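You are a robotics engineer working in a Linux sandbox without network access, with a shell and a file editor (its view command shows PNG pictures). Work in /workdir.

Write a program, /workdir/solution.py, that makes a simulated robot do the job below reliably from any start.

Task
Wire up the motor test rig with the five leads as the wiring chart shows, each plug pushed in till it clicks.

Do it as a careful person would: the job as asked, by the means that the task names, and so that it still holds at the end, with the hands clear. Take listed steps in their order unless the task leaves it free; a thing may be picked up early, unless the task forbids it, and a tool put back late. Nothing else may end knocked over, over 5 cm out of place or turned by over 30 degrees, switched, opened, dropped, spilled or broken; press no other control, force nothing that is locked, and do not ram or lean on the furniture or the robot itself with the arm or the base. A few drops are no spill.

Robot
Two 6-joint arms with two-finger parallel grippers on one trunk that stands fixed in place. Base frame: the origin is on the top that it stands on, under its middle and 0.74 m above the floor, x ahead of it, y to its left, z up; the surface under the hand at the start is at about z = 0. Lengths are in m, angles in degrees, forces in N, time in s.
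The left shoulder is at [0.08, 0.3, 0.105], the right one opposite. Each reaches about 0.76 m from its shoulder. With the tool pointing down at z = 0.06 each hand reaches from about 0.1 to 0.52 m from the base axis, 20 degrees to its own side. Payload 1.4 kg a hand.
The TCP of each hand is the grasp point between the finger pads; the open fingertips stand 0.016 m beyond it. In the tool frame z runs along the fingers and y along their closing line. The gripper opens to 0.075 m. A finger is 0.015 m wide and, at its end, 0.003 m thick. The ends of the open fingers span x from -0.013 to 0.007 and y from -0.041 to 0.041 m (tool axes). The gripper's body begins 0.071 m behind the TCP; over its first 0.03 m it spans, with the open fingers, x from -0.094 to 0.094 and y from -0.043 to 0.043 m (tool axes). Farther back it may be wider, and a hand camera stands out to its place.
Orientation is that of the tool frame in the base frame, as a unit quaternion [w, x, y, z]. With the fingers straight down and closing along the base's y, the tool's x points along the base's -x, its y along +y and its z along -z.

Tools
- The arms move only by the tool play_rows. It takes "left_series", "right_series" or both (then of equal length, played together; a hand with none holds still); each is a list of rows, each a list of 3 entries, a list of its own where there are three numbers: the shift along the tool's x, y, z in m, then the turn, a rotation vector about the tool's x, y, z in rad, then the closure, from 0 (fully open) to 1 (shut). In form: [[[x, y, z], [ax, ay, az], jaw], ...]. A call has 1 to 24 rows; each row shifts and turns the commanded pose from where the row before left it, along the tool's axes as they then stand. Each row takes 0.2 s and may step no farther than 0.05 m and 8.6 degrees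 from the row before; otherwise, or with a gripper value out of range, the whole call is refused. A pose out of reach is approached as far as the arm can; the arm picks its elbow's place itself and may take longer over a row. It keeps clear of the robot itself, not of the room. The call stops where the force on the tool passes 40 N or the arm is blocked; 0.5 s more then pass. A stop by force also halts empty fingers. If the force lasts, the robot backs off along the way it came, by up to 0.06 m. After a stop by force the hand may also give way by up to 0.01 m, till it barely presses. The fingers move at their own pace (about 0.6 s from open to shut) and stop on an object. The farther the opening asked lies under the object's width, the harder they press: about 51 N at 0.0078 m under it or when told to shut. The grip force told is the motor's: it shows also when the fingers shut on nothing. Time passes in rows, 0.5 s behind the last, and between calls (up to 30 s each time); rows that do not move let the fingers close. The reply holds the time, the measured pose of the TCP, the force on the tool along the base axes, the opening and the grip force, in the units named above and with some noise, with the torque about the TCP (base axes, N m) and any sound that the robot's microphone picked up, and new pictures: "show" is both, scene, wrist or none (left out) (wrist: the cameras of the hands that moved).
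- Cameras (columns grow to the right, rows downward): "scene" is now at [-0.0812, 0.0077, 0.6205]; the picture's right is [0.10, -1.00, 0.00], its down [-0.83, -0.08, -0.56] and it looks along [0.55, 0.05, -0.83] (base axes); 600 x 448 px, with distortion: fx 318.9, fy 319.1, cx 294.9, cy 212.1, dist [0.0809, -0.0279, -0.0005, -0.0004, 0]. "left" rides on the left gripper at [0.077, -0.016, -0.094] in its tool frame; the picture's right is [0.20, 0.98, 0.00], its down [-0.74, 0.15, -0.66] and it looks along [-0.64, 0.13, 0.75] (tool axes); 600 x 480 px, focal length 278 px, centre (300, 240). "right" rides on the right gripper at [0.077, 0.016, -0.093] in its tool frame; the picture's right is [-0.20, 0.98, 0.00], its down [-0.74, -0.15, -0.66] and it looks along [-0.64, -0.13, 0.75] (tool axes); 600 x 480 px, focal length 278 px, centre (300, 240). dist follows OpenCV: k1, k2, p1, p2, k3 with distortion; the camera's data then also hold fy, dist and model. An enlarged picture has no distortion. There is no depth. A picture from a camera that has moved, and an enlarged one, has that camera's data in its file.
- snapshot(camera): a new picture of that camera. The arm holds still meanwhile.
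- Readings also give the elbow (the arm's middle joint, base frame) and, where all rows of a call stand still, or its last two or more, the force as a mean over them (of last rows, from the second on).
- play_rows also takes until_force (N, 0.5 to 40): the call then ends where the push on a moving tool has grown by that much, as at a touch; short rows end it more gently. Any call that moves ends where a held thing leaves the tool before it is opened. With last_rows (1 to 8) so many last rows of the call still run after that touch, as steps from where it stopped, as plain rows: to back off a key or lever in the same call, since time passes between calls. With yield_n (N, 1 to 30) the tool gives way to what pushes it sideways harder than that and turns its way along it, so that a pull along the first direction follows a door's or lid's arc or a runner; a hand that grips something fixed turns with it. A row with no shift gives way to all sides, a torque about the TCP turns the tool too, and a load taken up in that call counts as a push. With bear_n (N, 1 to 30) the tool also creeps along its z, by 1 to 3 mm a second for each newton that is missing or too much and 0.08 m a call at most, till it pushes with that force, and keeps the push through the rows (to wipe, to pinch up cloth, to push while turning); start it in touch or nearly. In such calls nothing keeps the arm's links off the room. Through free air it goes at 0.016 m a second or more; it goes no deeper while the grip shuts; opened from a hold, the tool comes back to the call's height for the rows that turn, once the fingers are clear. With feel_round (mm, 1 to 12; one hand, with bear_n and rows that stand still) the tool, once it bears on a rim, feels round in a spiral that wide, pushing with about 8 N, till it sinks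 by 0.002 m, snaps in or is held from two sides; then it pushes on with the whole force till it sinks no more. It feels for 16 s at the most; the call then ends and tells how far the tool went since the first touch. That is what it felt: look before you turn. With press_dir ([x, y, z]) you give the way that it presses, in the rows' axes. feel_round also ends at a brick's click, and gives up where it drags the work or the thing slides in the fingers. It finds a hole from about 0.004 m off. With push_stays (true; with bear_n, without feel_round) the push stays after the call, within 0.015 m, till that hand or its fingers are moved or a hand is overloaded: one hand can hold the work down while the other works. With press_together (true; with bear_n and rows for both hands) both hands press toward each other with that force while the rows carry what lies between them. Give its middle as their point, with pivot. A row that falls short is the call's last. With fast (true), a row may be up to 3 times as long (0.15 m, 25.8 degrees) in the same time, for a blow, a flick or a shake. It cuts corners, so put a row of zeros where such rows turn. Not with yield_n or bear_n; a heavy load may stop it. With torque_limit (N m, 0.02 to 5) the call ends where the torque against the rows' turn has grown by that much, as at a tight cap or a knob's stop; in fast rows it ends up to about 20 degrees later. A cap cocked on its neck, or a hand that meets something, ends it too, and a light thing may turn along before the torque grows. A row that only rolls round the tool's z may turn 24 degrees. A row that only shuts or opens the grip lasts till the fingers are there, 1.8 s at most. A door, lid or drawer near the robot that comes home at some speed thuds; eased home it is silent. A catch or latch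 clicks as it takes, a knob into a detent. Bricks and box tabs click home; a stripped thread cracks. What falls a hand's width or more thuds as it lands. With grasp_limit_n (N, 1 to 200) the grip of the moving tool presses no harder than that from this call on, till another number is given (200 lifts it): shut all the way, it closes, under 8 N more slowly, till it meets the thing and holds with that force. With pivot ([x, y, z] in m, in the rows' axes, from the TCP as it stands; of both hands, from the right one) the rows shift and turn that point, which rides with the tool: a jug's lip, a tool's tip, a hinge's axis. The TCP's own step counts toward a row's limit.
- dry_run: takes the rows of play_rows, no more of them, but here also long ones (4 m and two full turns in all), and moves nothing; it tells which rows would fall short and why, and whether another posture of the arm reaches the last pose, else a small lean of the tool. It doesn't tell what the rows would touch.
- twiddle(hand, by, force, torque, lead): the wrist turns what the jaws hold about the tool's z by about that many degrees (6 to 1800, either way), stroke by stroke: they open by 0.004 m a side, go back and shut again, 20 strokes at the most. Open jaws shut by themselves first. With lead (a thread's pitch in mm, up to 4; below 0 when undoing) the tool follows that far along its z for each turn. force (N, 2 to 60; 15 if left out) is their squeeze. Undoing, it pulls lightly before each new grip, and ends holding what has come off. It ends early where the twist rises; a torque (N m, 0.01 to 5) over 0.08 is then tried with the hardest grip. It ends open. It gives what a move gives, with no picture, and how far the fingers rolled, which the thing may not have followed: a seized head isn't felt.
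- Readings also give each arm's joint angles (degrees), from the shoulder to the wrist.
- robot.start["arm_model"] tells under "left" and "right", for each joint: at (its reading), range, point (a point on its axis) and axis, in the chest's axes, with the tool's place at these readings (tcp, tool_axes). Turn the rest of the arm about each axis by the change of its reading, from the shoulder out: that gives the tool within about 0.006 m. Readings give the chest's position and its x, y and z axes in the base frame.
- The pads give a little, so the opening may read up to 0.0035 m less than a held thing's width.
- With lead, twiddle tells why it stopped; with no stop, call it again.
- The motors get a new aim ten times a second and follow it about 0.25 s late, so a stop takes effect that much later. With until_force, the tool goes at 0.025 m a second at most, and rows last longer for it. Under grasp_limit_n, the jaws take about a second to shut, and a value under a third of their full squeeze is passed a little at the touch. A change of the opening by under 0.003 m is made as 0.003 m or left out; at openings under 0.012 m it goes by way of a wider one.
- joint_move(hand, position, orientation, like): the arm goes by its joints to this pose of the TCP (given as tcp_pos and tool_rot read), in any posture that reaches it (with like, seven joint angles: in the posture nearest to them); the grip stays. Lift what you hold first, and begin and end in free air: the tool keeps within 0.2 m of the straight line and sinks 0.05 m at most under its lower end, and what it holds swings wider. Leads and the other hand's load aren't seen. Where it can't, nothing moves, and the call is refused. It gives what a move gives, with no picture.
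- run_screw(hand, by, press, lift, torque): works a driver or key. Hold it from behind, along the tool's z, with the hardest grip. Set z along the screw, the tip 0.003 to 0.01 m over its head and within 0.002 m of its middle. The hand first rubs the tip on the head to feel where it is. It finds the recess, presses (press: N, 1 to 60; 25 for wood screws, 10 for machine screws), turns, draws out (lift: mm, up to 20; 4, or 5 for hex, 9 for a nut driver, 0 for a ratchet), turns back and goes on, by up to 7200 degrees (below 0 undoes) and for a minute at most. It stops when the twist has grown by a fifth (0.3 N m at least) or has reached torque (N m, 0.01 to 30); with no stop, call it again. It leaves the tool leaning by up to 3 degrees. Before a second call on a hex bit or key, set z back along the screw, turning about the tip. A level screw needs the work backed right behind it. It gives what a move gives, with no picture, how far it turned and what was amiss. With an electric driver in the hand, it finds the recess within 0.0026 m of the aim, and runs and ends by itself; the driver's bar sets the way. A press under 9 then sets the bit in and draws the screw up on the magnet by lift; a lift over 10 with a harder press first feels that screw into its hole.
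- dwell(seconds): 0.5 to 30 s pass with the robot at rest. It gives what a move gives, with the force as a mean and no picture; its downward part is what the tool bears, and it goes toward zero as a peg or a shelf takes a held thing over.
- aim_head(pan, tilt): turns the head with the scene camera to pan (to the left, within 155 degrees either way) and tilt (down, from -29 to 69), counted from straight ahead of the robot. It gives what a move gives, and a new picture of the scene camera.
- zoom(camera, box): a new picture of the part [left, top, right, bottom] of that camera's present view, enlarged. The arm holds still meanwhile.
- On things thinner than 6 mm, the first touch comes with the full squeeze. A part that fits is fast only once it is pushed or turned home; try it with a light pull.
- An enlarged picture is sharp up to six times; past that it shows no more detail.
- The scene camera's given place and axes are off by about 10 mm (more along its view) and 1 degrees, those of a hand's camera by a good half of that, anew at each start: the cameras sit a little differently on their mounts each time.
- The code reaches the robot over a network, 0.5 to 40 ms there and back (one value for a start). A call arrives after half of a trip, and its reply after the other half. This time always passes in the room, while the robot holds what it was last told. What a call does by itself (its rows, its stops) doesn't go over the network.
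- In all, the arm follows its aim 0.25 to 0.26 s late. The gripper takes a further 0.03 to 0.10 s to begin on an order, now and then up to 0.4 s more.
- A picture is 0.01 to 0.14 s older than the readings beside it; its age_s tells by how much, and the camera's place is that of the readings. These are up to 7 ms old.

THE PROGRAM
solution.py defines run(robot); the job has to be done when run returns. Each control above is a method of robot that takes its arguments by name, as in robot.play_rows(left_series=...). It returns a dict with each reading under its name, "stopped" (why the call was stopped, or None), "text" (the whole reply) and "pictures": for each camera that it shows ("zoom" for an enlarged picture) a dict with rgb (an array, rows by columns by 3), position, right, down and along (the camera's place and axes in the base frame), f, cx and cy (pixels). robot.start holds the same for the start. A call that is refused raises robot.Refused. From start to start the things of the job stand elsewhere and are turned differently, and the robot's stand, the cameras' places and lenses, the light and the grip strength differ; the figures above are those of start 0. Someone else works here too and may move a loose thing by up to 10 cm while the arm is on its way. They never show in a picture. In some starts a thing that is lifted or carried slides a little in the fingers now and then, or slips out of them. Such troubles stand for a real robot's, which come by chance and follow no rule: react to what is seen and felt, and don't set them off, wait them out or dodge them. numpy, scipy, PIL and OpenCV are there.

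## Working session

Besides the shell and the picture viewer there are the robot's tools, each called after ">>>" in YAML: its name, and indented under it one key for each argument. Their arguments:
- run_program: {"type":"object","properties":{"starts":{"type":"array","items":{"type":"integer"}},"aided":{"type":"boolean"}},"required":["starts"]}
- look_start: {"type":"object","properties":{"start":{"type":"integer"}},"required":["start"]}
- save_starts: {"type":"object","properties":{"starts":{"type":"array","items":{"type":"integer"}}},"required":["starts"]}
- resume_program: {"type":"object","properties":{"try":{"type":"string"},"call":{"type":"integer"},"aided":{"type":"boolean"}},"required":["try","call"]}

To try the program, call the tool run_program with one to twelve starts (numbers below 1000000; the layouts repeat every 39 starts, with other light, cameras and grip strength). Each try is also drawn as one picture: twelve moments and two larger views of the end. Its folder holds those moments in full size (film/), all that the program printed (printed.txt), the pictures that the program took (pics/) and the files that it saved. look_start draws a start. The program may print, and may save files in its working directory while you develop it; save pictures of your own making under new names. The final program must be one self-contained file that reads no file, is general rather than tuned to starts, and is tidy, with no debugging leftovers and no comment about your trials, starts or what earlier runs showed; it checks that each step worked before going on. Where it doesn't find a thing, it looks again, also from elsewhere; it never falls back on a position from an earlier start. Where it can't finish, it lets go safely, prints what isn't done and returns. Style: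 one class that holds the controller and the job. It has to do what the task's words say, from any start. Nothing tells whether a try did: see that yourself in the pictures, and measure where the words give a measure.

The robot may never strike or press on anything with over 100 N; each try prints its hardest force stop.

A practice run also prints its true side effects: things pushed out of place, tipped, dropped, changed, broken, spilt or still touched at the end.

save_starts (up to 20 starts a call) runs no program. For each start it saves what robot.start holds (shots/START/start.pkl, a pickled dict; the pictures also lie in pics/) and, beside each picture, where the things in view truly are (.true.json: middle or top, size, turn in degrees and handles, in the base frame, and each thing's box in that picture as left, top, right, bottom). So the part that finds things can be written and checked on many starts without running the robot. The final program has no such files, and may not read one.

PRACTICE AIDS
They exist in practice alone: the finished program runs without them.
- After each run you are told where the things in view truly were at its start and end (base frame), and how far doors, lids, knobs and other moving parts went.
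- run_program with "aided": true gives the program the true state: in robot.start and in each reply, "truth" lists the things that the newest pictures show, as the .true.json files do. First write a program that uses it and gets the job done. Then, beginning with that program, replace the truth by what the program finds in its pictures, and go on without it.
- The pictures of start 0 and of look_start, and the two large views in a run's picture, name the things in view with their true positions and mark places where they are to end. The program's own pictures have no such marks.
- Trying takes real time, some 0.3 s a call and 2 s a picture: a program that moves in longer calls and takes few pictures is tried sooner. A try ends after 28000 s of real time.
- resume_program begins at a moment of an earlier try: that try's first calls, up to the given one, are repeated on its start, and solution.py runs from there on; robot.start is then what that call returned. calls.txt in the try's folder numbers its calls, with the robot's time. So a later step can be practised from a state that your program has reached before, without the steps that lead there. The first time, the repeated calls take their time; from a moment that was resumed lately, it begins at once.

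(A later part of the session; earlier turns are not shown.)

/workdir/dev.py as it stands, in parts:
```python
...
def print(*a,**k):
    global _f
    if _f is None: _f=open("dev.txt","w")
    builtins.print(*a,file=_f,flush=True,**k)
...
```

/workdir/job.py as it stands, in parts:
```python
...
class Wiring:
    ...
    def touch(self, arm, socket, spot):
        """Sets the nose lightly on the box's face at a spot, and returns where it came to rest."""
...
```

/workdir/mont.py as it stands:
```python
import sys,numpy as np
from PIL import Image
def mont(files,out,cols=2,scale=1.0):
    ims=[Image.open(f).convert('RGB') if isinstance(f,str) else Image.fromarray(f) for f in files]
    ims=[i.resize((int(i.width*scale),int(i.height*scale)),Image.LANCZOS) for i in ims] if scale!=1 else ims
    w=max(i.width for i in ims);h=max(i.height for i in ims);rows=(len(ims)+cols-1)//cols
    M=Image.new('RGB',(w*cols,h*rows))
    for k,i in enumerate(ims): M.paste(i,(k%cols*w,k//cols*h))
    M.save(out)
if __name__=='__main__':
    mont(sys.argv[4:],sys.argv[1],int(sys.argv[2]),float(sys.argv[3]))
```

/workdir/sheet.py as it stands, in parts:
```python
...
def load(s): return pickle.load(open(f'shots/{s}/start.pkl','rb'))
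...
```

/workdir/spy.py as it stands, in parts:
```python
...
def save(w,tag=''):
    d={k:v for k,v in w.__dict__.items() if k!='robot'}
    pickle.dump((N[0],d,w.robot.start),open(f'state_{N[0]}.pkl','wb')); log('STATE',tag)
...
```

View /workdir/m.png

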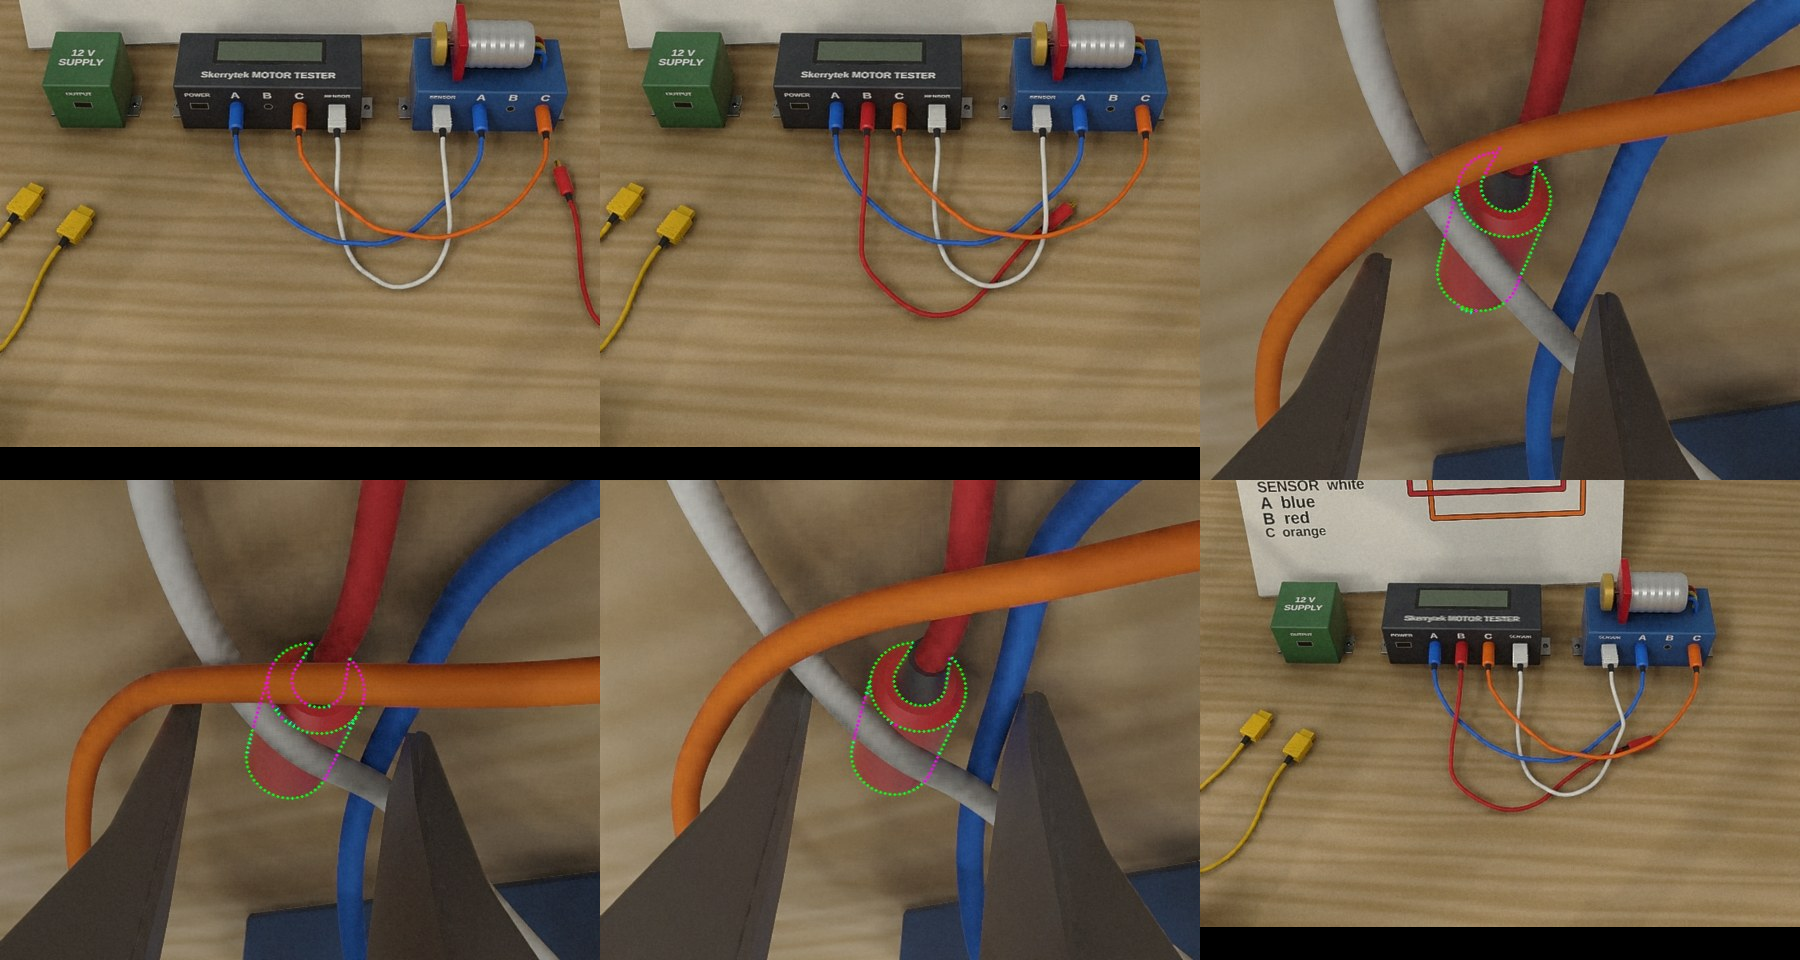

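```bash
cd /workdir
cat > lay.py <<'E'
import sys; sys.path.insert(0,'/workdir')
from job import *
import pickle,json
out={}
for s in range(39):
    st=pickle.load(open(f'shots/{s}/start.pkl','rb')); P=st['pictures']['scene']
    K=np.array([[P['f'],0,P['cx']],[0,P.get('fy',P['f']),P['cy']],[0,0,1.]])
    d=json.load(open(f'shots/{s}/pics/000_scene.true.json')); T=[v for v in d.values() if isinstance(v,list)][0]
    out[s]=[(t['name'].split()[0],t['centre'],t['yaw'],t['size']) for t in T if t['name'].endswith('plug')]
pickle.dump(out,open('tmp/lay.pkl','wb'))
for s in out: print(s,' '.join(f"{n[0]}({c[0]*1e3:.0f},{c[1]*1e3:.0f},{y+90:.0f})" for n,c,y,_ in out[s]))
E
python3 lay.py; ls tmp | head -30
```

```text
0 y(311,276,-25) y(288,229,-25) o(341,141,7) o(328,93,3) w(350,40,-11) w(344,-8,-8) b(314,-73,22) b(333,-121,22) r(339,-187,10) r(347,-238,10)
1 y(319,222,3) y(322,170,3) o(297,102,15) o(311,52,15) w(345,-42,12) w(357,-92,12) b(324,-136,-21) b(309,-180,-22) r(382,-283,26) r(405,-330,26)
2 y(306,277,-28) y(282,231,-28) o(348,167,-29) o(322,122,-29) w(293,55,-12) w(282,5,-12) b(353,-56,-29) b(328,-101,-29) r(490,-241,-33) r(461,-284,-33)
3 y(326,187,-5) y(321,135,-5) o(326,45,-30) o(301,0,-30) w(331,-48,7) w(338,-99,7) b(275,-182,-13) b(264,-232,-13) r(354,-332,18) r(370,-382,18)
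4 y(285,323,23) y(306,275,23) o(328,164,-10) o(319,113,-10) w(336,66,18) w(367,16,13) b(369,-55,-25) b(331,-84,-23) r(307,-158,-16) r(293,-208,-16)
5 y(265,270,31) y(292,226,31) o(251,146,11) o(261,95,11) w(269,23,-8) w(262,-28,-8) b(243,-98,16) b(241,-156,7) r(290,-196,-14) r(277,-247,-14)
6 y(348,188,-36) y(317,146,-36) o(350,94,-8) o(343,43,-8) w(344,-15,-3) w(341,-67,-3) b(318,-138,-7) b(311,-190,-7) r(382,-296,-26) r(360,-342,-26)
7 y(343,271,-12) y(332,220,-12) o(349,169,6) o(354,117,6) w(329,19,-10) w(320,-33,-10) b(304,-76,-7) b(298,-128,-7) r(294,-219,-6) r(289,-270,-6)
8 y(325,232,-12) y(314,181,-12) o(333,133,1) o(321,80,0) w(290,15,-34) w(280,-30,-29) b(301,-102,-27) b(278,-148,-27) r(280,-220,27) r(304,-266,27)
9 y(313,255,17) y(329,205,17) o(298,136,-5) o(294,84,-5) w(349,24,10) w(358,-27,10) b(273,-59,23) b(293,-107,23) r(335,-200,-8) r(327,-252,-8)
10 y(296,284,2) y(298,232,2) o(305,188,-3) o(302,136,-3) w(320,92,21) w(339,43,22) b(308,-14,6) b(315,-64,3) r(347,-183,-18) r(331,-232,-18)
11 y(335,270,19) y(352,221,19) o(311,57,-24) o(288,8,-25) w(343,19,-1) w(343,-33,0) b(287,-66,0) b(287,-118,0) r(352,-193,7) r(359,-245,7)
12 y(291,241,-18) y(276,191,-18) o(285,120,37) o(316,78,37) w(308,5,16) w(311,-46,17) b(341,-86,-3) b(338,-139,-4) r(298,-218,2) r(300,-270,2)
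13 y(336,285,-21) y(318,236,-21) o(309,184,12) o(333,135,14) w(302,92,-20) w(281,45,-24) b(264,1,-3) b(261,-50,-3) r(269,-129,4) r(273,-181,4)
14 y(350,289,-30) y(324,244,-29) o(295,142,11) o(305,91,11) w(277,44,8) w(283,-7,5) b(238,-66,-2) b(248,-101,2) r(353,-216,27) r(376,-262,27)
15 y(307,284,36) y(337,242,36) o(321,119,-10) o(311,68,-10) w(337,20,-24) w(315,-28,-24) b(245,-2,0) b(245,-55,0) r(261,-110,18) r(277,-160,18)
16 y(354,288,-17) y(339,238,-17) o(325,173,27) o(348,126,27) w(316,22,16) w(330,-28,16) b(271,-89,-17) b(260,-140,-19) r(319,-202,21) r(338,-250,21)
17 y(287,245,-30) y(261,201,-30) o(291,151,4) o(311,106,7) w(316,46,-36) w(285,4,-35) b(338,-73,-6) b(333,-124,-6) r(341,-239,-7) r(335,-291,-7)
18 y(256,229,23) y(262,174,22) o(300,104,-14) o(288,54,-15) w(277,15,13) w(289,-36,12) b(262,-82,3) b(263,-134,2) r(377,-233,-4) r(374,-285,-4)
19 y(290,180,-22) y(271,131,-22) o(336,102,8) o(343,51,7) w(313,11,-17) w(299,-48,-24) b(326,-90,-14) b(313,-140,-14) r(307,-264,30) r(333,-309,30)
20 y(282,126,4) y(286,74,4) o(358,112,-7) o(351,60,-7) w(315,-43,-9) w(307,-94,-9) b(345,-157,-1) b(344,-208,-1) r(312,-269,5) r(317,-321,5)
21 y(351,290,6) y(357,238,6) o(304,191,-6) o(299,139,-6) w(351,90,-4) w(347,38,-4) b(299,-18,-24) b(256,-38,-15) r(298,-122,-31) r(268,-165,-35)
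22 y(322,230,-1) y(322,178,-1) o(324,134,-4) o(279,81,-10) w(333,34,-12) w(323,-16,-14) b(314,-107,-4) b(311,-158,-4) r(272,-210,29) r(297,-256,29)
23 y(325,177,17) y(335,134,18) o(333,67,-7) o(347,17,-6) w(342,-48,-16) w(327,-99,-17) b(305,-200,-34) b(275,-243,-34) r(377,-338,30) r(403,-383,30)
24 y(293,230,-3) y(291,178,-3) o(360,193,-20) o(342,145,-20) w(356,15,0) w(356,-37,0) b(265,-50,-11) b(255,-101,-11) r(297,-170,-15) r(284,-220,-15)
25 y(307,376,22) y(327,327,22) o(299,214,8) o(307,163,8) w(359,157,-1) w(358,105,-1) b(263,26,-32) b(236,-18,-32) r(322,-89,-9) r(314,-140,-9)
26 y(267,241,21) y(285,193,21) o(357,156,-15) o(344,106,-15) w(326,44,27) w(349,-2,27) b(297,-72,13) b(309,-123,13) r(313,-194,26) r(335,-241,26)
27 y(279,247,16) y(294,197,16) o(330,150,4) o(324,97,5) w(316,32,-24) w(313,-19,-19) b(249,-62,19) b(266,-111,19) r(365,-224,-17) r(349,-273,-17)
28 y(287,233,-26) y(264,187,-26) o(334,128,-8) o(327,77,-8) w(312,33,109) w(311,-31,77) b(334,-96,-29) b(294,-135,-32) r(265,-175,-30) r(239,-220,-30)
29 y(275,256,13) y(287,206,15) o(326,148,-25) o(303,101,-25) w(291,15,20) w(308,-34,20) b(286,-85,31) b(312,-130,30) r(287,-178,10) r(302,-224,8)
30 y(304,245,24) y(326,199,21) o(284,132,16) o(329,102,19) w(337,20,-22) w(318,-28,-22) b(232,-4,1) b(233,-57,1) r(340,-138,-7) r(334,-189,-7)
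31 y(301,274,12) y(296,229,14) o(348,151,-9) o(336,101,-12) w(336,55,16) w(351,5,16) b(287,-72,14) b(299,-123,14) r(290,-195,18) r(306,-244,18)
32 y(260,333,14) y(273,283,14) o(355,293,-17) o(340,243,-17) w(298,133,19) w(314,83,19) b(256,95,-12) b(245,44,-12) r(342,-140,12) r(354,-191,12)
33 y(293,228,2) y(296,176,2) o(311,135,14) o(324,84,14) w(334,7,15) w(348,-43,15) b(275,-92,1) b(276,-144,1) r(385,-234,7) r(391,-286,7)
34 y(292,254,2) y(294,202,2) o(290,141,12) o(301,90,12) w(309,39,-2) w(307,-13,-2) b(269,-77,-15) b(255,-128,-15) r(294,-202,-13) r(282,-253,-13)
35 y(345,257,-33) y(316,213,-33) o(310,139,-6) o(304,87,-6) w(351,53,13) w(362,3,13) b(292,-103,-25) b(270,-150,-25) r(253,-197,19) r(270,-246,19)
36 y(336,242,-20) y(318,193,-20) o(303,112,35) o(332,70,34) w(347,-18,-14) w(334,-68,-14) b(304,-120,-25) b(282,-167,-25) r(306,-274,2) r(308,-326,2)
37 y(305,252,-14) y(293,201,-14) o(319,130,9) o(327,78,9) w(329,31,2) w(331,-21,2) b(299,-71,27) b(323,-118,27) r(345,-234,38) r(377,-275,38)
38 y(236,189,52) y(313,153,39) o(313,85,-8) o(303,35,-8) w(272,8,48) w(313,-44,40) b(318,-93,-18) b(305,-145,-19) r(333,-209,28) r(357,-255,28)
a.png
b.png
dev.txt
lay.pkl
m.png
plug.pkl
rig.pkl
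sheet0.png
sheet1.png
sheet2.png
sheet3.png
sheet4.png
sheet5.png
sheet6.png
```

```bash
cd /workdir && python3 - <<'E'
from PIL import Image, ImageDraw
import numpy as np
from mont import mont
ims=[]
for s in (2,11,15,20,21,24,25,28,30,32,38,4):
    im=Image.open(f'shots/{s}/pics/000_scene.png').convert('RGB').crop((130,130,510,330)).resize((760,400),Image.LANCZOS)
    ImageDraw.Draw(im).text((5,5),str(s),fill=(255,255,0),font_size=28); ims.append(np.array(im))
mont(ims,'m.png',3,0.85)
E
```

```text
(no output)
```

View /workdir/m.png

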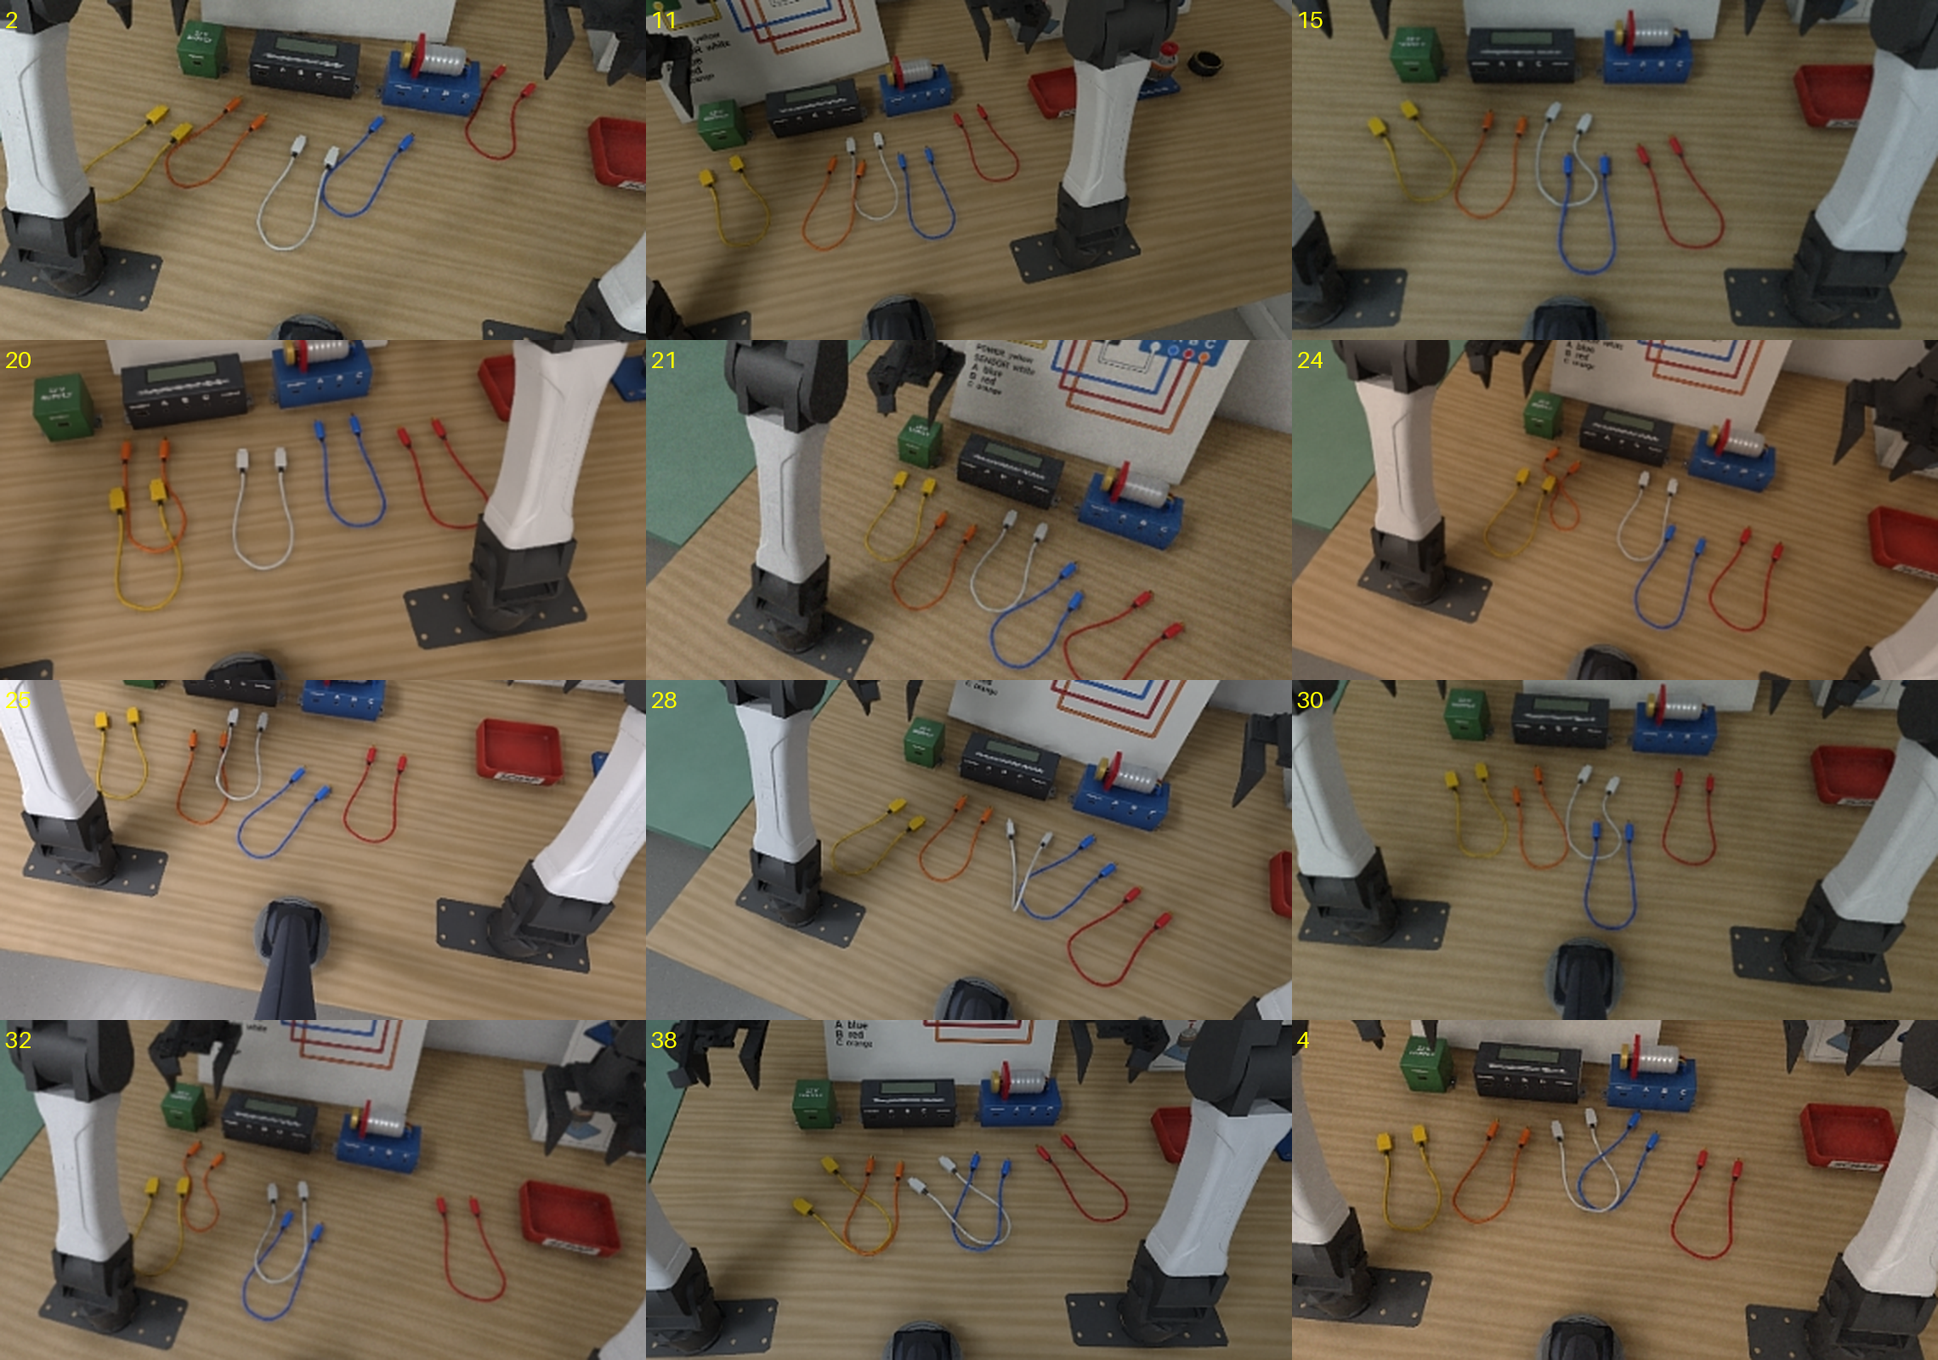

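```bash
cd /workdir && ls runs/006_start15 runs/006_start15/pics | head -50; python3 - <<'E'
from PIL import Image
import numpy as np
from mont import mont
a=Image.open('runs/034_start0/dbg/0343_scene.jpg').crop((230,150,530,330)).resize((1200,720),Image.LANCZOS)
a.save('m.png')
E
```

```text
runs/006_start15:
calls.txt
film
film.png
log.pkl
pics
printed.txt
solution.py

runs/006_start15/pics:
000_left.json
000_left.png
000_right.json
000_right.png
000_scene.json
000_scene.png
003_scene.json
003_scene.png
004_zoom.json
004_zoom.png
005_zoom.json
005_zoom.png
006_zoom.json
006_zoom.png
007_zoom.json
007_zoom.png
008_zoom.json
008_zoom.png
009_zoom.json
009_zoom.png
010_zoom.json
010_zoom.png
011_zoom.json
011_zoom.png
012_left.json
012_left.png
013_zoom.json
013_zoom.png
014_left.json
014_left.png
015_zoom.json
015_zoom.png
018_left.json
018_left.png
019_zoom.json
019_zoom.png
020_left.json
020_left.png
021_zoom.json
021_zoom.png
```

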